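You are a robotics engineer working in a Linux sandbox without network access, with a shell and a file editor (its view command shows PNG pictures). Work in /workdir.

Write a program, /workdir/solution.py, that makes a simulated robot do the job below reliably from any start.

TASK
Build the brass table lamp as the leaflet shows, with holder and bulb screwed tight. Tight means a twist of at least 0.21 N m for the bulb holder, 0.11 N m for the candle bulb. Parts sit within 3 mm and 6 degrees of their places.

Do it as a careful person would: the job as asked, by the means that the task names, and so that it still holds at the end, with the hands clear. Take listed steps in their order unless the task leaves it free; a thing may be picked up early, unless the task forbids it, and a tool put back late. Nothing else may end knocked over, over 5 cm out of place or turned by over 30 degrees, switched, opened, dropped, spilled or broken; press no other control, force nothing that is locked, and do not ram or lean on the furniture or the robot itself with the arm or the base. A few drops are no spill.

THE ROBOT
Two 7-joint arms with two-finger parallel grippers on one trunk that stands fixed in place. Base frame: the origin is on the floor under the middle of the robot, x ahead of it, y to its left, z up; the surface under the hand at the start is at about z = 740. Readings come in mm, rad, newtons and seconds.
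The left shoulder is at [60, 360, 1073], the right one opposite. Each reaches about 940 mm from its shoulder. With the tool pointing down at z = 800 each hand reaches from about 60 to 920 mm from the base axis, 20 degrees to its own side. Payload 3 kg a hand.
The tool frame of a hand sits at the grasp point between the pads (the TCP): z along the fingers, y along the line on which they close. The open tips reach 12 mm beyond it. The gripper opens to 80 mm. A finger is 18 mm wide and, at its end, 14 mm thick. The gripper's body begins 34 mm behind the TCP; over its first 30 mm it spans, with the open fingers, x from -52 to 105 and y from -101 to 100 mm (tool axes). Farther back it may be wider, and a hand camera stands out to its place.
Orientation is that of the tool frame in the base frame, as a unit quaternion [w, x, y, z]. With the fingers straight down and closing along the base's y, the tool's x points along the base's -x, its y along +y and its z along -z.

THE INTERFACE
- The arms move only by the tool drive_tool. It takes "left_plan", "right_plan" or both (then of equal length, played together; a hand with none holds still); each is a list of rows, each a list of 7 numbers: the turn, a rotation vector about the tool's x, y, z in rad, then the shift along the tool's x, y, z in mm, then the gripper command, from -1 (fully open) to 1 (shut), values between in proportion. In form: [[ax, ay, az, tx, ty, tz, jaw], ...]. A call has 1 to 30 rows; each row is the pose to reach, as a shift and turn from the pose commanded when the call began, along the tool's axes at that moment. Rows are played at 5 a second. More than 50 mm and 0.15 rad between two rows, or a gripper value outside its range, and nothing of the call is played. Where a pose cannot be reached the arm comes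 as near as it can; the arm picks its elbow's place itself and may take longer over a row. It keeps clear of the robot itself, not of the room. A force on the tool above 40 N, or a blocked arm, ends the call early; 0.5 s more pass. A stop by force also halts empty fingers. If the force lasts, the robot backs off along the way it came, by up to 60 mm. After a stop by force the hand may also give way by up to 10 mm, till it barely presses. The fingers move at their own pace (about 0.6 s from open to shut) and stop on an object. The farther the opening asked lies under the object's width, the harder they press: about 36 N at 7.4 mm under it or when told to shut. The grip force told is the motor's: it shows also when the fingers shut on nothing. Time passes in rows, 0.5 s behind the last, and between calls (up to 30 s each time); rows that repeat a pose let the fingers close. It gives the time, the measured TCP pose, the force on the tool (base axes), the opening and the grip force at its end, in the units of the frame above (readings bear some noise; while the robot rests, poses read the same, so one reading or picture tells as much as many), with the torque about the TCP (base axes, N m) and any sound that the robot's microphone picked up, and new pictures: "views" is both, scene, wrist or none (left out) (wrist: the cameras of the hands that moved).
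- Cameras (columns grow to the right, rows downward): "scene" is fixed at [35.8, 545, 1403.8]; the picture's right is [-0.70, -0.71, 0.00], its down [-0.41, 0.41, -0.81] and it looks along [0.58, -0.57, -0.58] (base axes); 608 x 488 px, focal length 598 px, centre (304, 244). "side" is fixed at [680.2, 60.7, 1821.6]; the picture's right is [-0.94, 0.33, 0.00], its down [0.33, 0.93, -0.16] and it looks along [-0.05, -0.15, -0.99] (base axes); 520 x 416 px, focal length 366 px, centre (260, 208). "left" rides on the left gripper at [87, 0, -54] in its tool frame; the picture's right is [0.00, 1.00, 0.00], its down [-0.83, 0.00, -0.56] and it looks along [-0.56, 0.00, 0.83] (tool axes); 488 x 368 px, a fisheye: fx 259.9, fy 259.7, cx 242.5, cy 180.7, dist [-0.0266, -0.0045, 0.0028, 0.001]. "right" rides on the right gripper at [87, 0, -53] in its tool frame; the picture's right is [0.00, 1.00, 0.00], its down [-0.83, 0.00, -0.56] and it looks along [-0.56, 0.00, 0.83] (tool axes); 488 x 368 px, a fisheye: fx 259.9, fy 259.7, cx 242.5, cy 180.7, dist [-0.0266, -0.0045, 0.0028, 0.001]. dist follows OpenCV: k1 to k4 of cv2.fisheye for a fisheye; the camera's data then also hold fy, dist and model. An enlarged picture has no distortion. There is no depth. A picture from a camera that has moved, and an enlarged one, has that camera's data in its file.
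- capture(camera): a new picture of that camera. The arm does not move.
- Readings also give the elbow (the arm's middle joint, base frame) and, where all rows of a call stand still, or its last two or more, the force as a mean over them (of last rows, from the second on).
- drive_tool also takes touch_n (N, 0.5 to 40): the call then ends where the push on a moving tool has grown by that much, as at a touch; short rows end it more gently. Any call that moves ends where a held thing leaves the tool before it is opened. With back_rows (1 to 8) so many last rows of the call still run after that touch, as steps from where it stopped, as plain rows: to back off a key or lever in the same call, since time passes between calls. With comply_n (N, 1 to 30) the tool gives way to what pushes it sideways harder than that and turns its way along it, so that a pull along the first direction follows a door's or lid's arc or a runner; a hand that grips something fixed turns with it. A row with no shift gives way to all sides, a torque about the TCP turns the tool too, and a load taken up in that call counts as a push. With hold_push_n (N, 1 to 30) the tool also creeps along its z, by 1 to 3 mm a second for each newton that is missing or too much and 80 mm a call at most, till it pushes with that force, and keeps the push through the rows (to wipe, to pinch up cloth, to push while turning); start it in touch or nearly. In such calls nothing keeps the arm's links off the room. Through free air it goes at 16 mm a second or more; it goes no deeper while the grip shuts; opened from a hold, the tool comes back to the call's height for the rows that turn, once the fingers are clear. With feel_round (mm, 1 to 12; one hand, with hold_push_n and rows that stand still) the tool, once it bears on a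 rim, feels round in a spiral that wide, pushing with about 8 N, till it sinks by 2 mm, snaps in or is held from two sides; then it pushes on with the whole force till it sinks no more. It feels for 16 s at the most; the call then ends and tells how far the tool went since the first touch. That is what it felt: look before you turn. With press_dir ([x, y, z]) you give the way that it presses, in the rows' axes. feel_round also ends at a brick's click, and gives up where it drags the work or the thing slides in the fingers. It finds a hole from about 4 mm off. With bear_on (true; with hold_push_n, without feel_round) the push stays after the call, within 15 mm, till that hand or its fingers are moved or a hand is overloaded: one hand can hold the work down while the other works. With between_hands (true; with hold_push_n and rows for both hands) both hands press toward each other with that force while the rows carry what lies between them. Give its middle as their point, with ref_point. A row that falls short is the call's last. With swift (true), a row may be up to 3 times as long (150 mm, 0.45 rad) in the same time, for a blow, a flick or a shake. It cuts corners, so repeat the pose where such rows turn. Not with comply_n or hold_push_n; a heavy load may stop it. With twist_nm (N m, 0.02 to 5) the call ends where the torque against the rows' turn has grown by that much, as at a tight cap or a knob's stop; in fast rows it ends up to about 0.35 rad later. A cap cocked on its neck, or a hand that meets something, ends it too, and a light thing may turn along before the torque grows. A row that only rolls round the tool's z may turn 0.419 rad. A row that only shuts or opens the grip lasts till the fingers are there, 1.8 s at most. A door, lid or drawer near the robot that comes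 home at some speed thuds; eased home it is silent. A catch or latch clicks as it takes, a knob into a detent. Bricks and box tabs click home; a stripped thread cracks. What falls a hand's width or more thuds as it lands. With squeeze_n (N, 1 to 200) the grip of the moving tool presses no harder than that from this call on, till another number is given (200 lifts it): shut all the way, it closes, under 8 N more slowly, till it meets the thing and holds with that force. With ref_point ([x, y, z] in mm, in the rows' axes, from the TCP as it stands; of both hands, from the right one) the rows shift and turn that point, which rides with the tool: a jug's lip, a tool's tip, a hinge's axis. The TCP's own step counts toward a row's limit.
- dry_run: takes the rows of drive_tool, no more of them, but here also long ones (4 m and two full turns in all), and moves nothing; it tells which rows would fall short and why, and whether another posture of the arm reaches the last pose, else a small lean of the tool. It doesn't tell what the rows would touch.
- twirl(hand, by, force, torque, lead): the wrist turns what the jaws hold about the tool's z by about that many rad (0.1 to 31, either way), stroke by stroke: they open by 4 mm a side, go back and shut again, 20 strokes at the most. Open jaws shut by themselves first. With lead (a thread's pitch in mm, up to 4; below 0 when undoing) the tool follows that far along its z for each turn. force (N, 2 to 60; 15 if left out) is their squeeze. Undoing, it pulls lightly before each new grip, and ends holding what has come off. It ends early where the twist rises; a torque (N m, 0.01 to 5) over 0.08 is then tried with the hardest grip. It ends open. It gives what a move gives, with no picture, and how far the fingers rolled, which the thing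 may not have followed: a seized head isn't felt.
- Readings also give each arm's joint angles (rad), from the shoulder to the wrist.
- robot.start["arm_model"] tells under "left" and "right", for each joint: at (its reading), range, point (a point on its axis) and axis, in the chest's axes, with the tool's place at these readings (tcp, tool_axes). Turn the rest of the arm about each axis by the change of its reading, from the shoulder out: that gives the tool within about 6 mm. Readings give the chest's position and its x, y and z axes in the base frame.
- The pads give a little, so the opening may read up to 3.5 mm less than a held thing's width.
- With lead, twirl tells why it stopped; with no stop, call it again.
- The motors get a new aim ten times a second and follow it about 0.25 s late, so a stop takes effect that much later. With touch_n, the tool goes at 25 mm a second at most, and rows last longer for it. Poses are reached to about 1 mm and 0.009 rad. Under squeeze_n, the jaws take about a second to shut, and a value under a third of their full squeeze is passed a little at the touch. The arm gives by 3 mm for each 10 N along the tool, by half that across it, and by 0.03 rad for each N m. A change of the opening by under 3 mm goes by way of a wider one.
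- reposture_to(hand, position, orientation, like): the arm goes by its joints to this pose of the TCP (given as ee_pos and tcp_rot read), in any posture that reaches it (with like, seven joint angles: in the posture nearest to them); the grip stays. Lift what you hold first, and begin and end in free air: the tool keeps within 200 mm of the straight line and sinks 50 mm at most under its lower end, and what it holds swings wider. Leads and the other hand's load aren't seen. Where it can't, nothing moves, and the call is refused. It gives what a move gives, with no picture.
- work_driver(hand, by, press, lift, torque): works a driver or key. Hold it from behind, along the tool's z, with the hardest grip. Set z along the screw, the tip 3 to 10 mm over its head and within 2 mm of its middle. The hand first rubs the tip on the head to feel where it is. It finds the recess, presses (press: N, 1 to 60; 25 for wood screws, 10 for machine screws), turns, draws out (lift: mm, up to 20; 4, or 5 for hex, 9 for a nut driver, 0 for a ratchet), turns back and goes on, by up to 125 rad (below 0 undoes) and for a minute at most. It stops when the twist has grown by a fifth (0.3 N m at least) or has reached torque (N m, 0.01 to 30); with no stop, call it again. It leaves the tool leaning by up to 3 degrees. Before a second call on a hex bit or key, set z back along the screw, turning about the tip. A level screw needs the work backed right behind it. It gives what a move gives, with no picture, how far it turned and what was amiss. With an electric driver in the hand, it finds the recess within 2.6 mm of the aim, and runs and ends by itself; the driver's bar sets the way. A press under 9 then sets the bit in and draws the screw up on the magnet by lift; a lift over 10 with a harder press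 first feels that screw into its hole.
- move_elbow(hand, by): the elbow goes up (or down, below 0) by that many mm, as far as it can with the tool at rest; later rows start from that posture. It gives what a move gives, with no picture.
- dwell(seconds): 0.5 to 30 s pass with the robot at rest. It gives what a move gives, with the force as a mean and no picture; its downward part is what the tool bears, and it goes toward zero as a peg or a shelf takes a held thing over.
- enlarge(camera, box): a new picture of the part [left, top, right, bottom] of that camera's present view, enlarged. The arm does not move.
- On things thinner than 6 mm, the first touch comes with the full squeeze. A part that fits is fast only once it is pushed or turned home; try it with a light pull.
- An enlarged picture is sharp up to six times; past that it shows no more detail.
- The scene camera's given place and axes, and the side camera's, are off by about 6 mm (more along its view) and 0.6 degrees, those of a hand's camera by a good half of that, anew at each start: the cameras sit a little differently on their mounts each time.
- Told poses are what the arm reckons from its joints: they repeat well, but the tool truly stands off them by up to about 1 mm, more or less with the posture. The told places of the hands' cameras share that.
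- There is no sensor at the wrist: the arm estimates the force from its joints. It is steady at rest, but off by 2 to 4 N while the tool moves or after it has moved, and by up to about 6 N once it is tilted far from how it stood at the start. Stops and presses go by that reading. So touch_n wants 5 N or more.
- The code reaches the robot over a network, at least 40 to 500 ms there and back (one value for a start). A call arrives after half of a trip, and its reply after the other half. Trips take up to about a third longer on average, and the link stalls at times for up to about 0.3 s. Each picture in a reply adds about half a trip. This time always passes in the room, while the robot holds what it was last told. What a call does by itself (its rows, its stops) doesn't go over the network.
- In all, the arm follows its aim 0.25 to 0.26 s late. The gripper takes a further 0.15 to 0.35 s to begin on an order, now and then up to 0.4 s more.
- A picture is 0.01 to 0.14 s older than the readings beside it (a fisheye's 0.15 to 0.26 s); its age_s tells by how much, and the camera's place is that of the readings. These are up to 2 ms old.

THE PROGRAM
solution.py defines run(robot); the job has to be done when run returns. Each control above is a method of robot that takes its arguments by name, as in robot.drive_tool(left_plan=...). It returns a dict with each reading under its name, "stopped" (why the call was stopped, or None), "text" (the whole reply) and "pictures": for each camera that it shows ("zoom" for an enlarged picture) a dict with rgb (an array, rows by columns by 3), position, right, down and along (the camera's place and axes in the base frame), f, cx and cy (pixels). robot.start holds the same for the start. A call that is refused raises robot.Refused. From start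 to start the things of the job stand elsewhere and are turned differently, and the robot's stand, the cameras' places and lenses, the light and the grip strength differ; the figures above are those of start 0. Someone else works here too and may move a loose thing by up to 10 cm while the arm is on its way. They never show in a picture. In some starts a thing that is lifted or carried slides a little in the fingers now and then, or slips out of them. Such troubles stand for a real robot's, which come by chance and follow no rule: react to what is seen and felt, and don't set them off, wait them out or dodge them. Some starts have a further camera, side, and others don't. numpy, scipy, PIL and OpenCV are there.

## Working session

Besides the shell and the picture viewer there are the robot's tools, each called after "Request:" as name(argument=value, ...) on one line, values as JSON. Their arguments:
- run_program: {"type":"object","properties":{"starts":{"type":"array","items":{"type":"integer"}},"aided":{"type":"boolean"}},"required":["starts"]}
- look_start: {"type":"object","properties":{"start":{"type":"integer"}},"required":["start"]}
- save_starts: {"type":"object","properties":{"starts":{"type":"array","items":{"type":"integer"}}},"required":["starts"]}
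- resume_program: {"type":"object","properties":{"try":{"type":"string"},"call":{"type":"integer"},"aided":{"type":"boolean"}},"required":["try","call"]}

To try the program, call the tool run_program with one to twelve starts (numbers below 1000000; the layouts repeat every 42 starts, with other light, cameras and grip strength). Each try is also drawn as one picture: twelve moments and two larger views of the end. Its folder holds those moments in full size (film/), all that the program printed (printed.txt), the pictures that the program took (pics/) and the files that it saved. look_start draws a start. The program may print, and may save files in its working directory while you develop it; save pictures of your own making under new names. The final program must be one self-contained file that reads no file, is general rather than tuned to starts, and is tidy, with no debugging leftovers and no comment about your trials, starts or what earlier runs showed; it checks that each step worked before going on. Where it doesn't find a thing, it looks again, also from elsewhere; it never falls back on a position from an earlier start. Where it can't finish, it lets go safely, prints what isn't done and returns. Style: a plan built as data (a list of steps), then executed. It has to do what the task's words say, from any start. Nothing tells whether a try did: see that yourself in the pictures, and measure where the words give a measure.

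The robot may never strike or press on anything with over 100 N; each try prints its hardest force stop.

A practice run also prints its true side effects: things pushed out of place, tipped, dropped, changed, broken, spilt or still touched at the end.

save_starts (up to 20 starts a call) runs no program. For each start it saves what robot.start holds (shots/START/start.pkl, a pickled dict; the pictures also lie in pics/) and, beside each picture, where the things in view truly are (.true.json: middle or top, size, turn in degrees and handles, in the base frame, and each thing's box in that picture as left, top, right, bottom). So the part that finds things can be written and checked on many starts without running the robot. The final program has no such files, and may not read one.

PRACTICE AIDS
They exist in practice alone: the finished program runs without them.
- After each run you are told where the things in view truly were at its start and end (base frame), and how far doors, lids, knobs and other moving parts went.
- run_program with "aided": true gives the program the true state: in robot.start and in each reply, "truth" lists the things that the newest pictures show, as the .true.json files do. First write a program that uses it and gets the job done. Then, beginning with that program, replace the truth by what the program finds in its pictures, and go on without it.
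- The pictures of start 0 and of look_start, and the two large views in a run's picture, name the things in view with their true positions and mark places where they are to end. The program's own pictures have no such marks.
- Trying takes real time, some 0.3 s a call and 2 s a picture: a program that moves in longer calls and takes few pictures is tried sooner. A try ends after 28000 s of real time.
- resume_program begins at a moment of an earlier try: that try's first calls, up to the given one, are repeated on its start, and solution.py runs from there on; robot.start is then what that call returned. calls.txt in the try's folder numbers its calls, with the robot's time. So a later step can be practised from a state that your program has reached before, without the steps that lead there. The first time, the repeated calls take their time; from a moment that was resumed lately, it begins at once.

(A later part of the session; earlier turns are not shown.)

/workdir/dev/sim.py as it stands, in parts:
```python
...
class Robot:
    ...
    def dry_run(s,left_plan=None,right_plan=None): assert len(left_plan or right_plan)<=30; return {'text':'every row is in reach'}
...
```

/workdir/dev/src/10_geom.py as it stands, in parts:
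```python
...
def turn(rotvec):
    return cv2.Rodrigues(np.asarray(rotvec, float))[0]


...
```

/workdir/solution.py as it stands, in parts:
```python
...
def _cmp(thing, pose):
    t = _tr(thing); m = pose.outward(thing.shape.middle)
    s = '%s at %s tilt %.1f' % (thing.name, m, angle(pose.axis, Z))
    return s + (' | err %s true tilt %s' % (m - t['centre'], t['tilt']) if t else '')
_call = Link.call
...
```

```bash
cd /workdir; cp solution.py dev/v1_solution.py; grep -v "nudge\|sightings\|match_outline" runs/018_start1/log.txt | sed 's/the force on the tool changed by as much as was asked.*/TOUCH/; s/ true tilt/ tt/' | cut -c1-190 | sed -n '28,200p'
```

```text
  33   57.8    fit_pose 0.1s score 0.78 foot at [504.8   2.8 819.4] tilt 0.0 | err [-1.2 -0.2 -1.6] tt 0
  33   57.8    fit_pose 0.0s score 0.63 foot at [504.7   2.3 819.6] tilt 0.5 | err [-1.3 -0.7 -1.4] tt 0
  33   57.8    fit_pose 0.3s score 0.60 foot at [506.8   3.4 820.5] tilt 0.0 | err [ 0.8  0.4 -0.5] tt 0
  33   57.8 calibrate left
  34   57.8    dry left hand would fall short: row 2 (row 2: the arm would meet the other arm; short by 129.0 mm and 0.122 rad; no clear po
  35   57.8    dry left hand would fall short: row 2 (row 2: the arm would meet the other arm; short by 119.0 mm and 0.052 rad; no clear po
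  36   57.8    dry left hand would fall short: row 2 (row 2: the arm would meet the other arm; short by 144.0 mm and 0.017 rad; no clear po
  37   57.8    dry left hand would fall short: row 2 (row 2: the arm would meet the other arm; short by 124.0 mm and 0.14 rad; no clear pos
  38   57.8    dry left hand would fall short: row 2 (row 2: the arm would meet the other arm; short by 97.0 mm and 0.07 rad; no clear post
  39   57.8    dry left hand would fall short: row 2 (row 2: the arm would meet the other arm; short by 200.0 mm and 0.175 rad; no clear po
  40   57.8    dry left hand would fall short: row 2 (row 2: the arm would meet the other arm; short by 182.0 mm and 0.07 rad; no clear pos
  41   57.8    dry left hand would fall short: row 2 (row 2: the arm would meet the other arm; short by 53.0 mm and 0.017 rad; no clear pos
  42   57.8    dry left hand would fall short: row 2 (row 2: the arm would meet the other arm; short by 139.0 mm and 0.192 rad; no clear po
  43   57.8    dry left hand would fall short: row 2 (row 2: the arm would meet the other arm; short by 153.0 mm and 0.017 rad; no clear po
  44   57.8    dry left hand would fall short: row 2 (row 2: the arm would meet the other arm; short by 152.0 mm and 0.175 rad; no clear po
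  45   57.8    dry left hand would fall short: row 2 (row 2: the arm would meet the other arm; short by 112.0 mm and 0.087 rad; no clear po
  47   69.5    drive_tool {} [434.6, -294.8, 1052.9] F [0.4, -1.2, 1.4] gap 80.0 right joints allow a turn about the tool's z of: [3.84, -3.665]
  48   72.8    drive_tool {} [380.3, -439.8, 1100.4] F [-0.6, 0.7, -1.9] gap 80.0 right joints allow a turn about the tool's z of: [3.316, -4.363]
  49   77.6    drive_tool {} [420.4, 21.5, 933.9] F [1.2, -2.5, 2.0] gap 80.0 left joints allow a turn about the tool's z of: [5.934, -1.745]
  52   82.7    drive_tool {} [469.0, 23.6, 957.0] F [-0.2, -0.4, -1.3] gap 80.0 left joints allow a turn about the tool's z of: [4.538, -1.745]
  55   87.0    drive_tool {} [502.1, 46.1, 957.0] F [-2.1, 0.1, -1.2] gap 80.0 left joints allow a turn about the tool's z of: [3.491, -2.793]
  58   91.3    drive_tool {} [538.9, 32.5, 957.3] F [-0.9, 0.7, -1.2] gap 80.0 left joints allow a turn about the tool's z of: [2.443, -3.84]
  61   95.5    drive_tool {} [548.8, -6.5, 957.1] F [1.3, -0.5, -2.0] gap 80.0 left joints allow a turn about the tool's z of: [1.571, -4.712]
  62   95.5    fit_pose 0.1s score 0.71 foot at [507.6   1.1 819.4] tilt 0.0 | err [ 1.6 -1.9 -1.6] tt 0
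  62   95.5    fit_pose 0.0s score 0.57 foot at [507.7   1.1 819.3] tilt 0.1 | err [ 1.7 -1.9 -1.7] tt 0
  62   95.5    fit_pose 0.1s score 0.71 foot at [506.5   0.5 817.9] tilt 0.0 | err [ 0.5 -2.5 -3.1] tt 0
  62   95.5    fit_pose 0.0s score 0.57 foot at [506.3   0.6 818.2] tilt 0.2 | err [ 0.3 -2.4 -2.8] tt 0
  62   95.5    fit_pose 0.1s score 0.77 foot at [504.7   0.8 818.1] tilt 0.0 | err [-1.3 -2.2 -2.9] tt 0
  62   95.5    fit_pose 0.0s score 0.60 foot at [504.6   0.8 818.1] tilt 0.1 | err [-1.4 -2.2 -2.9] tt 0
  62   95.5    fit_pose 0.1s score 0.85 foot at [503.3   1.8 817.4] tilt 0.0 | err [-2.7 -1.2 -3.6] tt 0
  62   95.5    fit_pose 0.0s score 0.69 foot at [503.3   1.9 817.6] tilt 0.2 | err [-2.7 -1.1 -3.4] tt 0
  62   95.5    fit_pose 0.1s score 0.82 foot at [504.2   3.9 817.3] tilt 0.0 | err [-1.8  0.9 -3.7] tt 0
  62   95.5    fit_pose 0.0s score 0.62 foot at [504.    4.  817.3] tilt 0.2 | err [-2.   1.  -3.7] tt 0
  62   95.5    fit_pose 0.3s score 0.60 foot at [505.5   2.2 820.5] tilt 0.0 | err [-0.5 -0.8 -0.5] tt 0
  62   95.5 survey
  63  102.2    drive_tool {} [538.9, 229.4, 1017.5] F [-1.0, 0.0, -1.5] gap 80.0 left joints allow a turn about the tool's z of: [3.316, -3.142]
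  64  106.1    drive_tool {} [533.6, 378.7, 1057.4] F [-1.3, -1.4, -2.3] gap 80.0 left joints allow a turn about the tool's z of: [4.538, -2.094]
  66  109.7    drive_tool {} [533.3, 128.6, 1055.9] F [-0.4, -1.8, -1.6] gap 80.0 left joints allow a turn about the tool's z of: [4.887, -1.571]
  68  113.0    drive_tool {} [717.2, 128.2, 1069.9] F [-2.1, -0.8, -2.4] gap 80.0 left joints allow a turn about the tool's z of: [4.363, -1.571]
  70  116.8    drive_tool {} [717.2, 378.4, 1069.5] F [-0.6, -2.5, -0.5] gap 80.0 left joints allow a turn about the tool's z of: [4.189, -1.92]
  72  120.9    drive_tool {} [380.0, 438.5, 1098.5] F [-0.3, -0.1, 0.3] gap 80.0 left joints allow a turn about the tool's z of: [4.363, -3.316]
  73  123.6    drive_tool {} [535.3, -379.3, 1060.6] F [0.0, 0.6, 1.8] gap 80.0 right joints allow a turn about the tool's z of: [2.094, -3.491]
  75  127.3    drive_tool {} [533.9, -128.0, 1061.0] F [-0.6, -0.2, 1.0] gap 80.0 right joints allow a turn about the tool's z of: [1.571, -4.887]
  77  130.5    drive_tool {} [717.1, -127.1, 1074.2] F [-0.1, -1.5, 0.1] gap 80.0 right joints allow a turn about the tool's z of: [1.745, -4.363]
  79  134.2    drive_tool {} [717.9, -377.7, 1072.3] F [0.2, -0.8, 0.7] gap 80.0 right joints allow a turn about the tool's z of: [2.094, -4.014]
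  80  134.2    fit_pose 0.1s score 0.64 leaflet at [862.7  36.6 872.5] tilt 0.0 | err [ 1.7 -1.4 -0.5] tt 0
  80  134.2    fit_pose 0.1s score 0.72 parts board at [ 589.2 -214.4  750. ] tilt 0.0 | err [-0.8  0.6 -4. ] tt 0
  80  134.2    fit_pose 0.1s score 0.91 peg board at [550.1 199.  750. ] tilt 0.0 | err [ 0.1 -1.  -1. ] tt 0
  80  134.2 do Slide the collar onto the rod
  80  134.2 confirm collar 
  82  147.8    drive_tool {} [380.2, -440.6, 1100.7] F [0.9, -1.1, 0.9] gap 80.0 right joints allow a turn about the tool's z of: [3.316, -4.363]
  83  151.7    drive_tool {} [669.0, 216.5, 890.0] F [-1.0, 0.3, -0.7] gap 80.0 left joints allow a turn about the tool's z of: [4.189, -1.92]
  87  157.5    drive_tool {} [681.0, 271.8, 890.8] F [-1.0, -1.7, 0.4] gap 80.0 left joints allow a turn about the tool's z of: [2.618, -3.491]
  91  163.4    drive_tool {} [736.8, 266.3, 889.8] F [-1.2, -0.8, -0.5] gap 80.0 left joints allow a turn about the tool's z of: [1.047, -4.887]
  93  163.4    identify 2.9s score 0.76 collar at [707.  239.4 750. ] tilt 0.0 | err [ 0.  -0.6 -1. ] tt 0
  93  163.4 recheck  
  93  163.4 take collar 
  94  163.4    pick 1.3s left [706.2 240.8 766.3] yaw -60 lean 10 held [ 1.3  0.  16.4] [-9.9  0. ] open 41 gaps [ 3.4 12.9 20. ]
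  95  170.9    drive_tool {} [736.8, 266.3, 889.8] F [-0.9, -0.1, -0.6] gap 40.9 left joints allow a turn about the tool's z of: [1.047, -4.887]
  96  175.4    drive_tool {} [706.2, 240.8, 794.3] F [-0.4, 0.3, 1.1] gap 40.9 left joints allow a turn about the tool's z of: [2.269, -3.665]
  97  175.4    fit_pose 0.1s score 0.64 collar at [707.  239.5 750. ] tilt 0.0 | err [ 0.  -0.5 -1. ] tt 0
  98  177.6    drive_tool {} [706.2, 240.7, 790.1] F [0.1, -1.1, 0.0] gap 40.9 left joints allow a turn about the tool's z of: [2.269, -3.665]
  98  177.6 sink 
  99  179.9    drive_tool {'touch_n': 6} [706.2, 241.0, 766.8] F [0.9, -1.5, 1.7] gap 40.9 left joints allow a turn about the tool's z of: [2.269, -3.665]
  99  179.9    sunk [706.2 241.  766.8] short 0.5 F [ 0.9 -1.5  1.7]
 100  181.3    drive_tool {} [706.3, 241.0, 766.9] F [0.7, -1.3, 0.4] gap 40.9 left joints allow a turn about the tool's z of: [2.269, -3.665]
 101  183.1    drive_tool {'squeeze_n': 35.0} [706.3, 241.1, 766.7] F [1.9, 0.2, 1.8] gap 29.2 left joints allow a turn about the tool's z of: [2.269, -3.665] | stops so far: 1, the hardest 
 102  185.0    drive_tool {} [706.2, 240.9, 791.7] F [-0.8, -0.4, -4.5] gap 24.4 left joints allow a turn about the tool's z of: [2.269, -3.665] | stops so far: 1, the hardest at 40 N
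 104  185.0 measure_foot left 
 106  191.0    drive_tool {} [506.7, 3.0, 947.6] F [-0.2, 1.3, -1.3] gap 24.4 left joints allow a turn about the tool's z of: [2.269, -3.84] | stops so far: 1, the hardest at 40 N
 107  191.0    fit_pose 0.1s score 0.58 foot at [505.9   2.8 820.5] tilt 0.0 | err [-0.1 -0.2 -0.5] tt 0
 108  193.7    drive_tool {} [506.2, 4.8, 948.5] F [-1.0, -0.4, -1.4] gap 24.1 left joints allow a turn about the tool's z of: [2.269, -3.84] | stops so far: 1, the hardest at 40 N
 108  193.7 measure_grip left
 109  193.7    fit_held 0.2s score 0.55 collar at [505.9   3.7 926.8] tilt 7.3 | err [-0.1 -0.3 -0.2] tt 9
 109  193.7    held [ 2.7 -0.  21.6] axis deg [-17.   -0.1] gap 24.1 j [-89. -20. 124. 123.  36.  47. -88.]
 110  196.8    drive_tool {} [506.9, 6.3, 939.2] F [-0.5, 0.0, -1.0] gap 24.1 left joints allow a turn about the tool's z of: [2.094, -4.014] | stops so far: 1, the hardest at 40 N
 110  196.8 sink 
 111  201.0    drive_tool {'touch_n': 6} [506.3, 6.0, 867.5] F [-1.0, 0.7, -1.3] gap 24.1 left joints allow a turn about the tool's z of: [1.92, -4.014] | stops so far: 1, the hardest at 40 
 111  201.0    sunk [506.3   6.  867.5] short 0.1 F [-1.   0.7 -1.3]
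 111  201.0 let_go left
 112  202.5    drive_tool {} [506.3, 6.0, 867.6] F [-1.3, 2.3, -0.1] gap 41.2 left joints allow a turn about the tool's z of: [1.92, -4.014] | stops so far: 1, the hardest at 40 N
 113  204.6    drive_tool {} [506.2, 6.4, 907.5] F [-0.6, 0.5, -1.3] gap 41.2 left joints allow a turn about the tool's z of: [1.92, -4.014] | stops so far: 1, the hardest at 40 N
 113  204.6 inspect Slide the collar onto the rod
 115  208.2    drive_tool {} [530.6, 36.5, 901.7] F [-0.6, 0.9, -0.9] gap 41.2 left joints allow a turn about the tool's z of: [1.92, -4.363] | stops so far: 1, the hardest at 40 N
 118  213.4    drive_tool {} [472.9, 27.0, 902.4] F [-0.3, 1.7, -1.0] gap 41.2 left joints allow a turn about the tool's z of: [3.491, -2.793] | stops so far: 1, the hardest at 40 N
 119  213.4    fit_pose 0.2s score 0.55 foot at [505.7   3.1 820.5] tilt 0.0 | err [-0.3  0.1 -0.5] tt 0
 119  213.4    fit_pose 0.1s score 0.57 collar at [506.2   4.  774.5] tilt 0.9 | err [ 0.2 -0.  -0.5] tt 0
 119  213.4 PRINT The collar is 1.3 mm and 0.9 degrees off its place. 0.5651455857762474 0.5526532157786745 [ 0.6  1.  -0.5]
 119  213.4 do Slide the column on, narrow end up
 119  213.4 confirm column 
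 121  218.3    drive_tool {} [647.8, 143.8, 906.3] F [1.6, -0.8, -2.4] gap 41.2 left joints allow a turn about the tool's z of: [4.189, -1.92] | stops so far: 1, the hardest at 40 N
 125  224.1    drive_tool {} [665.1, 195.4, 906.9] F [-0.8, 0.0, -2.0] gap 41.2 left joints allow a turn about the tool's z of: [2.618, -3.491] | stops so far: 1, the hardest at 40 N
 129  229.9    drive_tool {} [720.1, 184.6, 907.1] F [-0.8, -0.9, -1.3] gap 41.2 left joints allow a turn about the tool's z of: [1.222, -4.887] | stops so far: 1, the hardest at 40 N
 131  229.9    identify 2.7s score 0.83 column at [685.6 161.9 767.6] tilt 0.0 | err [-0.4 -0.1 -0.4] tt 0
 131  229.9 recheck  
 131  229.9 take column 
 132  229.9    pick 0.7s left [685.6 161.9 788.6] yaw -60 lean 0 held [ 0.  0. 21.] [0. 0.] open 41 gaps [ 7. 20. 20.]
 133  236.3    drive_tool {} [720.1, 184.6, 907.1] F [-0.7, -2.2, -1.4] gap 41.2 left joints allow a turn about the tool's z of: [1.222, -4.887] | stops so far: 1, the hardest at 40 N
 134  240.6    drive_tool {} [685.0, 161.6, 816.7] F [-0.7, 0.0, -1.4] gap 41.2 left joints allow a turn about the tool's z of: [2.618, -3.316] | stops so far: 1, the hardest at 40 N
 135  240.6    fit_pose 0.1s score 0.69 column at [685.4 162.2 767.5] tilt 0.0 | err [-0.6  0.2 -0.5] tt 0
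 136  242.7    drive_tool {} [685.8, 161.8, 812.4] F [-1.2, -0.2, -0.5] gap 41.2 left joints allow a turn about the tool's z of: [2.618, -3.316] | stops so far: 1, the hardest at 40 N
 136  242.7 sink 
 137  245.0    drive_tool {'touch_n': 6} [685.2, 162.2, 788.3] F [-0.2, -0.4, -1.0] gap 41.2 left joints allow a turn about the tool's z of: [2.618, -3.316] | stops so far: 1, the hardest at
 137  245.0    sunk [685.2 162.2 788.3] short -0.3 F [-0.2 -0.4 -1. ]
 138  246.5    drive_tool {} [685.2, 162.3, 788.5] F [-0.6, -2.0, -0.9] gap 41.2 left joints allow a turn about the tool's z of: [2.618, -3.316] | stops so far: 1, the hardest at 40 N
 139  248.6    drive_tool {'squeeze_n': 35.0} [685.2, 162.3, 788.5] F [-1.3, -0.4, -0.6] gap 26.2 left joints allow a turn about the tool's z of: [2.618, -3.316] | stops so far: 1, the harde
 140  250.4    drive_tool {} [686.1, 162.1, 814.2] F [-1.2, 0.6, -2.7] gap 26.2 left joints allow a turn about the tool's z of: [2.618, -3.316] | stops so far: 1, the hardest at 40 N
 142  250.4 measure_foot left 
 144  256.2    drive_tool {} [505.7, 3.7, 970.0] F [0.1, -1.3, -0.7] gap 26.2 left joints allow a turn about the tool's z of: [2.793, -3.491] | stops so far: 1, the hardest at 40 N
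 145  256.2    fit_pose 0.1s score 0.56 foot at [506.    3.2 820.5] tilt 0.0 | err [ 0.   0.2 -0.5] tt 0
 146  258.8    drive_tool {} [506.0, 3.2, 970.3] F [0.7, -1.2, -1.3] gap 26.2 left joints allow a turn about the tool's z of: [2.793, -3.491] | stops so far: 1, the hardest at 40 N
 146  258.8 measure_grip left
 147  258.8    fit_held 0.2s score 0.76 column at [506.1   2.9 948.9] tilt 0.3 | err [ 0.1 -0.1 -1.1] tt 0
 147  258.8    held [-0.3  0.1 21.4] axis deg [-0.3 -0.1] gap 26.2 j [-79. -25. 114. 119.  28.  54. -61.]
 148  261.2    drive_tool {} [505.8, 4.1, 956.9] F [0.9, -0.8, -1.8] gap 26.2 left joints allow a turn about the tool's z of: [2.793, -3.491] | stops so far: 1, the hardest at 40 N
 148  261.2 sink 
 149  266.1    drive_tool {'touch_n': 6} [506.0, 3.4, 869.0] F [-0.1, 0.9, 0.5] gap 26.2 left joints allow a turn about the tool's z of: [2.793, -3.491] | stops so far: 1, the hardest at 40 
 149  266.1    sunk [506.    3.4 869. ] short -0.4 F [-0.1  0.9  0.5]
 149  266.1 let_go left
 150  267.6    drive_tool {} [506.2, 2.9, 869.1] F [0.8, 1.5, -0.9] gap 41.4 left joints allow a turn about the tool's z of: [2.793, -3.491] | stops so far: 1, the hardest at 40 N
 151  269.7    drive_tool {} [505.9, 2.9, 908.8] F [0.5, 0.6, -1.7] gap 41.4 left joints allow a turn about the tool's z of: [2.793, -3.491] | stops so far: 1, the hardest at 40 N
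 151  269.7 inspect Slide the column on, narrow end up
 153  273.1    drive_tool {} [472.7, 28.2, 935.6] F [1.0, -1.8, 1.3] gap 41.4 left joints allow a turn about the tool's z of: [3.491, -2.793] | stops so far: 1, the hardest at 40 N
 156  278.5    drive_tool {} [531.1, 36.7, 935.5] F [-0.5, -1.8, -2.4] gap 41.4 left joints allow a turn about the tool's z of: [1.92, -4.363] | stops so far: 1, the hardest at 40 N
 157  278.5    fit_pose 0.2s score 0.58 foot at [505.7   3.1 820.5] tilt 0.0 | err [-0.3  0.1 -0.5] tt 0
 157  278.5    fit_pose 0.1s score 0.80 column at [506.2   2.5 813.3] tilt 0.1 | err [-0.8 -0.5 -0.7] tt 0
 157  278.5 PRINT The column is 1.1 mm and 0.1 degrees off its place. 0.7996868693542508 0.5808987409140653 [ 0.6 -0.5 -0.7]
 157  278.5 do Slide the bead on
 157  278.5 confirm bead 
 159  283.4    drive_tool {} [588.6, 426.4, 890.8] F [0.7, -0.3, -2.0] gap 41.4 left joints allow a turn about the tool's z of: [1.047, -5.061] | stops so far: 1, the hardest at 40 N
 163  289.3    drive_tool {} [532.6, 417.7, 892.4] F [-1.1, -0.2, -1.3] gap 41.4 left joints allow a turn about the tool's z of: [2.618, -3.665] | stops so far: 1, the hardest at 40 N
 167  295.1    drive_tool {} [535.5, 362.5, 892.3] F [1.6, 1.4, -0.1] gap 41.4 left joints allow a turn about the tool's z of: [4.189, -2.094] | stops so far: 1, the hardest at 40 N
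 169  295.1    identify 2.7s score 0.72 bead at [564.1 393.2 752.7] tilt 0.0 | err [ 0.1  0.2 -0.3] tt 0
 169  295.1 recheck  
 169  295.1 take bead 
 170  295.1    pick 0.2s left [564.1 393.2 758.7] yaw -40 lean 0 held [0. 0. 6.] [0. 0.] open 50 gaps [ 6.7  7.2 20. ]
 171  301.4    drive_tool {} [535.5, 362.5, 892.3] F [2.0, 1.4, -0.7] gap 50.4 left joints allow a turn about the tool's z of: [4.189, -2.094] | stops so far: 1, the hardest at 40 N
 172  305.7    drive_tool {} [564.2, 393.7, 786.6] F [0.9, -0.5, -1.5] gap 50.4 left joints allow a turn about the tool's z of: [2.618, -3.665] | stops so far: 1, the hardest at 40 N
 173  305.7    fit_pose 0.1s score 0.67 bead at [563.8 393.6 752.7] tilt 0.0 | err [-0.2  0.6 -0.3] tt 0
 174  307.8    drive_tool {} [562.9, 393.7, 782.0] F [-0.6, -0.6, 0.0] gap 50.4 left joints allow a turn about the tool's z of: [2.618, -3.665] | stops so far: 1, the hardest at 40 N
 174  307.8 sink 
 175  310.1    drive_tool {'touch_n': 6} [564.0, 393.5, 759.3] F [0.1, -0.7, 0.0] gap 50.4 left joints allow a turn about the tool's z of: [2.443, -3.665] | stops so far: 1, the hardest at 4
 175  310.1    sunk [564.  393.5 759.3] short 0.6 F [ 0.1 -0.7  0. ]
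 176  311.6    drive_tool {} [564.1, 393.6, 758.4] F [-1.0, -1.0, 1.1] gap 50.4 left joints allow a turn about the tool's z of: [2.443, -3.665] | stops so far: 1, the hardest at 40 N
 177  313.8    drive_tool {'squeeze_n': 35.0} [564.1, 393.7, 758.3] F [-0.1, -1.2, -0.3] gap 35.1 left joints allow a turn about the tool's z of: [2.443, -3.665] | stops so far: 1, the harde
 178  315.6    drive_tool {} [563.5, 393.2, 783.8] F [1.1, 0.4, -1.9] gap 35.1 left joints allow a turn about the tool's z of: [2.618, -3.665] | stops so far: 1, the hardest at 40 N
 180  315.6 measure_foot left 
 182  321.8    drive_tool {} [506.7, 2.9, 938.7] F [0.0, -0.1, -0.2] gap 35.1 left joints allow a turn about the tool's z of: [2.793, -3.491] | stops so far: 1, the hardest at 40 N
 183  321.8    fit_pose 0.1s score 0.58 foot at [505.8   3.1 820.5] tilt 0.0 | err [-0.2  0.1 -0.5] tt 0
 184  324.4    drive_tool {} [505.8, 3.0, 940.0] F [-0.8, 1.9, -2.2] gap 35.1 left joints allow a turn about the tool's z of: [2.793, -3.491] | stops so far: 1, the hardest at 40 N
 184  324.4 measure_grip left
 185  324.4    fit_held 0.2s score 0.49 bead at [505.8   3.9 934.5] tilt 0.8 | err [-0.2  0.9 -0.5] tt 0
 185  324.4    held [0.9 0.2 5.5] axis deg [-0.5 -0.8] gap 35.1 j [-77. -34. 111. 119.  40.  55. -68.]
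 186  326.8    drive_tool {} [505.4, 2.4, 925.5] F [-0.7, 1.2, -3.0] gap 35.1 left joints allow a turn about the tool's z of: [2.793, -3.491] | stops so far: 1, the hardest at 40 N
 187  328.3    drive_tool {} [505.5, 2.5, 925.5] F [-0.6, 1.5, -3.1] gap 35.1 left joints allow a turn about the tool's z of: [2.793, -3.491] | stops so far: 1, the hardest at 40 N
 187  328.3 sink 
 188  329.9    drive_tool {'touch_n': 6} [506.6, 2.2, 917.4] F [0.5, 0.8, -2.0] gap 35.1 left joints allow a turn about the tool's z of: [2.793, -3.491] | stops so far: 1, the hardest at 40 
 188  329.9    sunk [506.6   2.2 917.4] short 47.9 F [ 0.5  0.8 -2. ]
 189  342.4    drive_tool {'hold_push_n': 7, 'feel_round': 4, 'press_dir': [0.004208837558674176, 0.017387460104560805, 0.9998399681536626]} [504.9, 3.2, 867.1] F [2.1, -1.8, 1.0] gap 35.1 l
 189  342.4 sink 
 190  343.9    drive_tool {'touch_n': 6} [505.0, 3.1, 868.6] F [0.9, -1.0, -1.8] gap 35.1 left joints allow a turn about the tool's z of: [2.793, -3.491] | stops so far: 1, the hardest at 40
 190  343.9    sunk [505.    3.1 868.6] short -0.9 F [ 0.9 -1.  -1.8]
 190  343.9 let_go left
 191  345.2    drive_tool {} [505.0, 3.2, 869.8] F [0.7, -1.7, -2.3] gap 50.0 left joints allow a turn about the tool's z of: [2.793, -3.491] | stops so far: 1, the hardest at 40 N
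 192  347.3    drive_tool {} [504.8, 3.4, 909.0] F [-0.1, 0.0, -3.4] gap 50.0 left joints allow a turn about the tool's z of: [2.793, -3.491] | stops so far: 1, the hardest at 40 N
 192  347.3 inspect Slide the bead on
 194  350.8    drive_tool {} [472.4, 27.6, 951.3] F [0.8, -0.7, -0.2] gap 50.0 left joints allow a turn about the tool's z of: [3.491, -2.793] | stops so far: 1, the hardest at 40 N
 197  356.1    drive_tool {} [531.1, 37.1, 950.6] F [0.3, 0.8, -0.7] gap 50.0 left joints allow a turn about the tool's z of: [1.745, -4.363] | stops so far: 1, the hardest at 40 N
 198  356.1    fit_pose 0.2s score 0.55 foot at [505.9   3.1 820.5] tilt 0.0 | err [-0.1  0.1 -0.5] tt 0
 198  356.1    fit_pose 0.1s score 0.55 bead at [505.2   3.1 854.4] tilt 0.5 | err [ 0.2  0.1 -0.6] tt 0
 198  356.1 PRINT The bead is 0.9 mm and 0.5 degrees off its place. 0.5532163345029927 0.5494140015537191 [-0.6 -0.1 -0.6]
 198  356.1 do Slide the sleeve on
 198  356.1 confirm sleeve 
```

View /workdir/runs/018_start1/film.png

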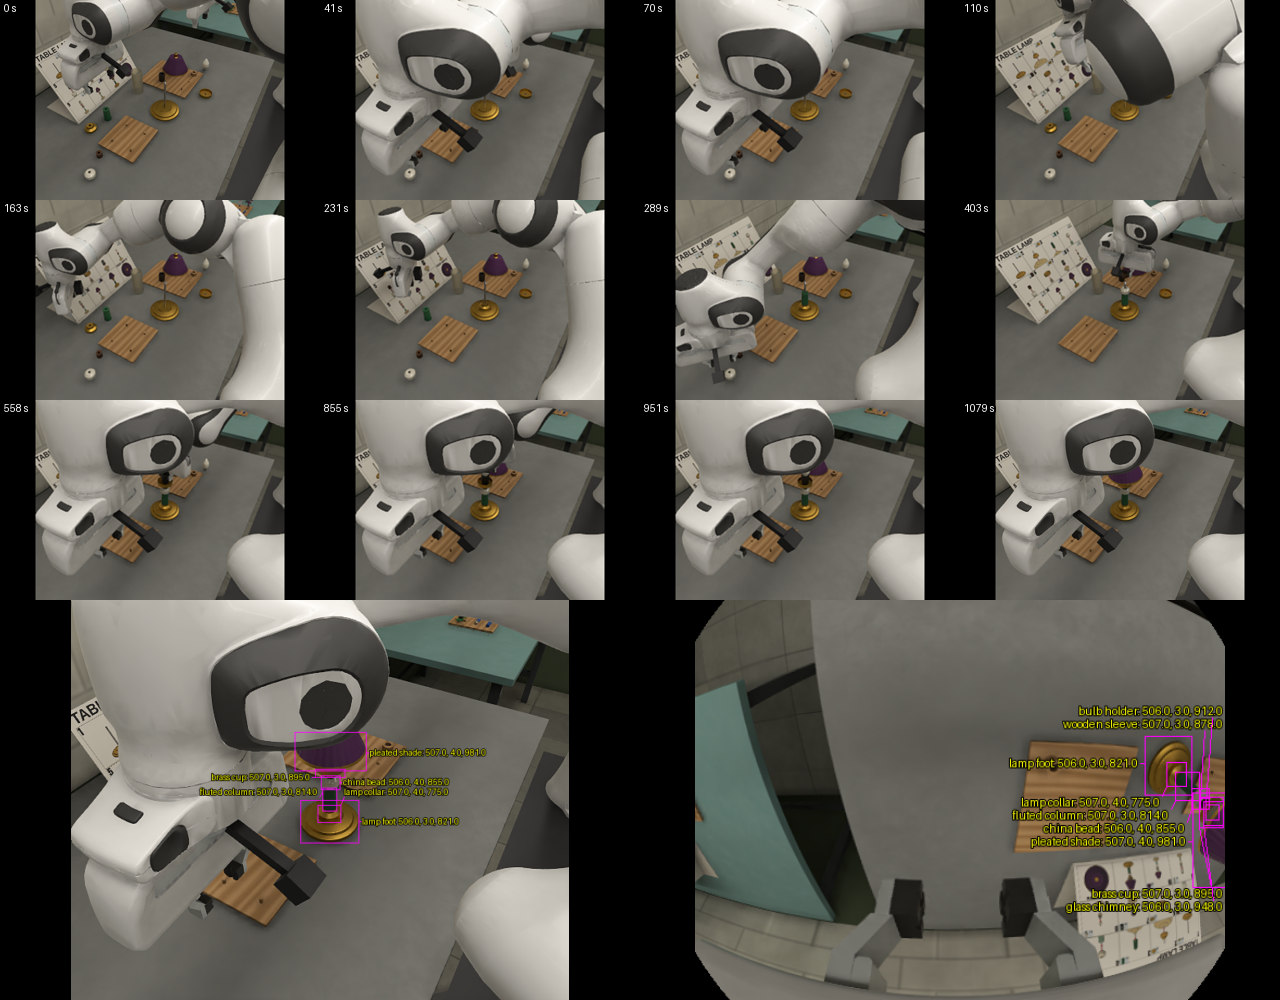

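```bash
cd /workdir
cat > dev/lg.sh <<'E'
#!/bin/bash
# compact view of a run's log: lg.sh DIR [grep pattern]
sed -E 's/ ?(left|right) joints allow a turn[^]]*\]//; s/ ?\| stops so far[^|]*//; s/the force on the tool changed by as much as was asked.*/TOUCH/; s/ true tilt/ tt/; s/press_dir[^]]*\]//; s/  +/ /g; s/([0-9]\.[0-9]{2})[0-9]+/\1/g' $1/log.txt | grep -Ev "drive_tool \{[^}]*\} \[[^]]*\] F \[[^]]*\] gap [0-9.]+ ?$" | grep -E "${2:-.}" | cut -c1-${3:-170}
E
chmod +x dev/lg.sh; dev/lg.sh runs/018_start1 "held|sunk|drive_tool|twirl|PRINT|identify" | awk '$1>198' | grep -v "fit_held" ; dev/lg.sh runs/018_start1 nudge | awk '{printf "%s ", $4}'; echo; tail -1 runs/018_start1/log.txt
```

```text
 210 372.6 identify 2.0s score 0.76 sleeve at [591.9 318.2 749.4] tilt 0.0 | err [-0.1 0.2 -0.6] tt 0
 211 372.6 pick 0.1s left [591.9 318.2 757.4] yaw -50 lean 0 held [0. 0. 8.] [0. 0.] open 36 gaps [5.4 7. 7.6]
 216 386.7 sunk [592.1 317.4 756.9] short -0.5 F [ 0.2 1.1 -1.4]
 227 402.3 held [-0.1 0.1 8.2] axis deg [-0. -0.2] gap 19.9 j [-75. -38. 108. 119. 44. 57. -71.]
 229 407.6 drive_tool {'touch_n': 6} [506.2, 2.1, 885.4] F [2.1, -0.4, 1.2] gap 19.9| stopped in row 10 (left hand): TOUCH
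 229 407.6 sunk [506.2 2.1 885.4] short 2.2 F [ 2.1 -0.4 1.2]
 237 419.9 PRINT The sleeve is 1.2 mm and 0.2 degrees off its place. 0.71 0.55 [ 0.4 -0.8 -0.8]
 251 443.3 identify 2.9s score 0.78 cup at [ 397.1 -182.9 746.8] tilt 0.0 | err [ 1.1 0.1 -0.2] tt 0
 252 443.3 pick 0.2s right [ 397.1 -182.9 757.3] yaw 70 lean 0 held [ 0. 0. 10.5] [0. 0.] open 72 gaps [ 5.3 7. 17.7]
 257 458.8 sunk [ 397.3 -182.5 757.9] short 0.6 F [-1.4 -0.1 1.7]
 271 478.2 held [ 0.6 0. 10.4] axis deg [0.1 0.2] gap 57.1 j [ 8. 17. 32. 120. -12. 47. -32.]
 274 484.4 drive_tool {'touch_n': 6} [507.3, 4.5, 905.4] F [0.7, 1.7, 0.6] gap 57.1| stopped in row 6 (right hand): TOUCH
 274 484.4 sunk [507.3 4.5 905.4] short 2.5 F [0.7 1.7 0.6]
 282 496.6 PRINT The cup is 0.9 mm and 0.2 degrees off its place. 0.50 0.58 [ 0.4 0.3 -0.8]
 294 512.6 identify 4.1s score 0.50 bulb holder at [ 620. -165.2 769.6] tilt 0.0 | err [ 1. -0.2 -0.4] tt 0
 295 512.6 pick 0.4s right [ 620. -165.2 782.6] yaw 50 lean 0 held [ 0. 0. 13.] [0. 0.] open 44 gaps [ 6.9 20. 20. ]
 300 529.3 sunk [ 619.9 -165.1 782.1] short -0.5 F [-1.2 0. 1.1]
 310 542.5 held [ 0.9 -0. 12.4] axis deg [-0.6 -0. ] gap 29.0 j [ 12. 14. 28. 120. -9. 48. -34.]
 313 548.2 drive_tool {'touch_n': 6} [507.1, 4.1, 932.3] F [-1.6, -0.4, 0.5] gap 29.0| stopped in row 4 (right hand): TOUCH
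 313 548.2 sunk [507.1 4.1 932.3] short 6.2 F [-1.6 -0.4 0.5]
 314 557.9 drive_tool {'hold_push_n': 7, 'feel_round': 4, '} [507.6, 1.8, 929.6] F [-3.4, 2.2, 0.1] gap 28.8 | the right tool went since the first touch: [0.4, -2.3, -2.7
 315 559.2 drive_tool {'touch_n': 6} [506.5, 2.9, 929.1] F [-2.5, 0.3, -0.1] gap 28.8| stopped in row 2 (right hand): TOUCH
 315 559.2 sunk [506.5 2.9 929.1] short 3.0 F [-2.5 0.3 -0.1]
 316 628.3 twirl {'hand': 'right', 'by': 30, 'force': 15, 'lead': 1.25, 'torque': 0.25} [506.7, 2.7, 925.6] F [-0.9, 0.1, 1.0] gap 44.9 stops so far: 1, the hardest at 40
 317 680.0 twirl {'hand': 'right', 'by': 10, 'force': 15, 'lead': 1.25, 'torque': 0.25} [506.6, 3.9, 924.1] F [-0.7, 0.9, 1.4] gap 44.5 stops so far: 1, the hardest at 40
 335 708.5 PRINT The bulb holder is tight at 0.57 N m.
 343 720.3 PRINT The bulb holder is 0.9 mm and 0.6 degrees off its place. 0.64 0.59 [-0.2 -0.7 -0.4]
 355 737.4 identify 2.9s score 0.67 bulb at [ 475.9 -363.1 774.7] tilt 0.0 | err [ 0.9 -0.1 -0.3] tt 0
 356 737.4 pick 0.1s right [ 475.9 -363.1 780.7] yaw 40 lean 0 held [0. 0. 6.] [0. 0.] open 47 gaps [ 5. 20. 20.]
 361 752.5 sunk [ 475.3 -363.5 780.6] short -0.1 F [-0.4 0.9 2.1]
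 375 773.1 held [-0.3 0.1 6.4] axis deg [0.4 0.6] gap 31.7 j [ 31. 10. 8. 118. -2. 52. -40.]
 381 783.4 drive_tool {'touch_n': 6} [506.7, 3.4, 965.5] F [-0.6, -0.6, 1.4] gap 31.7| stopped in row 5 (right hand): TOUCH
 381 783.4 sunk [506.7 3.4 965.5] short 0.1 F [-0.6 -0.6 1.4]
 382 854.7 twirl {'hand': 'right', 'by': 30, 'force': 15, 'lead': 2.9, 'torque': 0.15} [506.3, 3.9, 959.8] F [-0.1, -0.1, 0.4] gap 48.7 stops so far: 1, the hardest at 40
 383 879.8 twirl {'hand': 'right', 'by': 10, 'force': 15, 'lead': 2.9, 'torque': 0.15} [506.6, 3.8, 959.7] F [-1.5, 1.4, 1.1] gap 48.7 stops so far: 1, the hardest at 40 
 404 912.9 PRINT The bulb is tight at 0.18 N m.
 412 925.2 PRINT The bulb is 0.4 mm and 0.2 degrees off its place. 0.55 0.58 [-0.2 -0.2 -0.3]
 424 941.8 identify 5.4s score 0.73 chimney at [681.9 -49.4 795.4] tilt 0.0 | err [ 0.9 0.6 -0.6] tt 0
 425 941.8 pick 2.1s right [681.9 -49.4 840.4] yaw 70 lean 0 held [ 0. 0. 45.] [0. 0.] open 64 gaps [ 7. 20. 20.]
 430 961.3 sunk [681.9 -49.5 840.8] short 0.4 F [-2.5 1.3 2. ]
 440 975.4 held [-0.1 0.1 45. ] axis deg [ 0.3 -0. ] gap 49.8 j [ 9. 4. 31. 109. -2. 67. -39.]
 443 984.5 drive_tool {'touch_n': 6} [506.6, 4.2, 992.3] F [-1.1, 0.7, 1.6] gap 49.8| stopped in row 2 (right hand): TOUCH
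 443 984.5 sunk [506.6 4.2 992.3] short 2.3 F [-1.1 0.7 1.6]
 451 996.8 PRINT The chimney is 0.8 mm and 0.0 degrees off its place. 0.59 0.55 [-0.5 0.1 -0.6]
 463 1013.6 identify 2.7s score 0.71 shade at [ 607.6 -282.3 797.3] tilt 0.0 | err [ 0.6 -0.3 0.3] tt 0
 464 1013.6 pick 0.5s right [ 607.6 -282.3 839.3] yaw 50 lean 0 held [ 0. 0. 42.] [0. 0.] open 30 gaps [ 4.3 20. 20. ]
 469 1029.5 sunk [ 607.3 -282.6 839.5] short 0.2 F [-0.2 0.2 0.9]
 480 1047.4 held [-0.6 0.2 43.3] axis deg [-0.4 -0.2] gap 15.8 j [ 10. 4. 30. 108. -2. 69. -39.]
 485 1058.8 drive_tool {'touch_n': 6} [507.3, 3.2, 1023.4] F [-0.4, 0.1, 1.2] gap 15.8| stopped in row 17 (right hand): TOUCH
 485 1058.8 sunk [ 507.3 3.2 1023.4] short 2.1 F [-0.4 0.1 1.2]
 493 1071.0 PRINT The shade is 0.4 mm and 0.1 degrees off its place. 0.64 0.58 [ 0.4 0. -0.1]
 495 1078.8 PRINT The lamp is built.
-0.02 -0.04 -0.03 -0.09 -0.13 -0.1 -0.13 -0.15 -0.14 -0.09 0.33 0.37 0.43 0.52 0.62 0.58 0.11 0.09 0.04 0.01 0.0 0.0 0.02 -0.01 0.0 0.0 0.16 0.17 0.22 0.15 0.16 0.14 0.21 0.13 0.45 
 495 1078.8 end cpu 64
```

```bash
cd /workdir; wc -l dev/src/*.py; cat dev/build.sh; cat dev/lg.sh
```

```text
   54 dev/src/00_head.py
  229 dev/src/10_geom.py
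   51 dev/src/15_things.py
  207 dev/src/20_view.py
  138 dev/src/30_find.py
  230 dev/src/40_arms.py
  192 dev/src/50_plan.py
  388 dev/src/60_work.py
   24 dev/src/70_run.py
 1513 total
#!/bin/bash
# ./build.sh [debug]  -> ../solution.py
cd /workdir/dev; cat src/*.py > ../solution.py
if [ -n "$1" ]; then cat debug.py >> ../solution.py; fi
python3 -m py_compile ../solution.py
#!/bin/bash
# compact view of a run's log: lg.sh DIR [grep pattern]
sed -E 's/ ?(left|right) joints allow a turn[^]]*\]//; s/ ?\| stops so far[^|]*//; s/the force on the tool changed by as much as was asked.*/TOUCH/; s/ true tilt/ tt/; s/press_dir[^]]*\]//; s/  +/ /g; s/([0-9]\.[0-9]{2})[0-9]+/\1/g' $1/log.txt | grep -Ev "drive_tool \{[^}]*\} \[[^]]*\] F \[[^]]*\] gap [0-9.]+ ?$" | grep -E "${2:-.}" | cut -c1-${3:-170}
```

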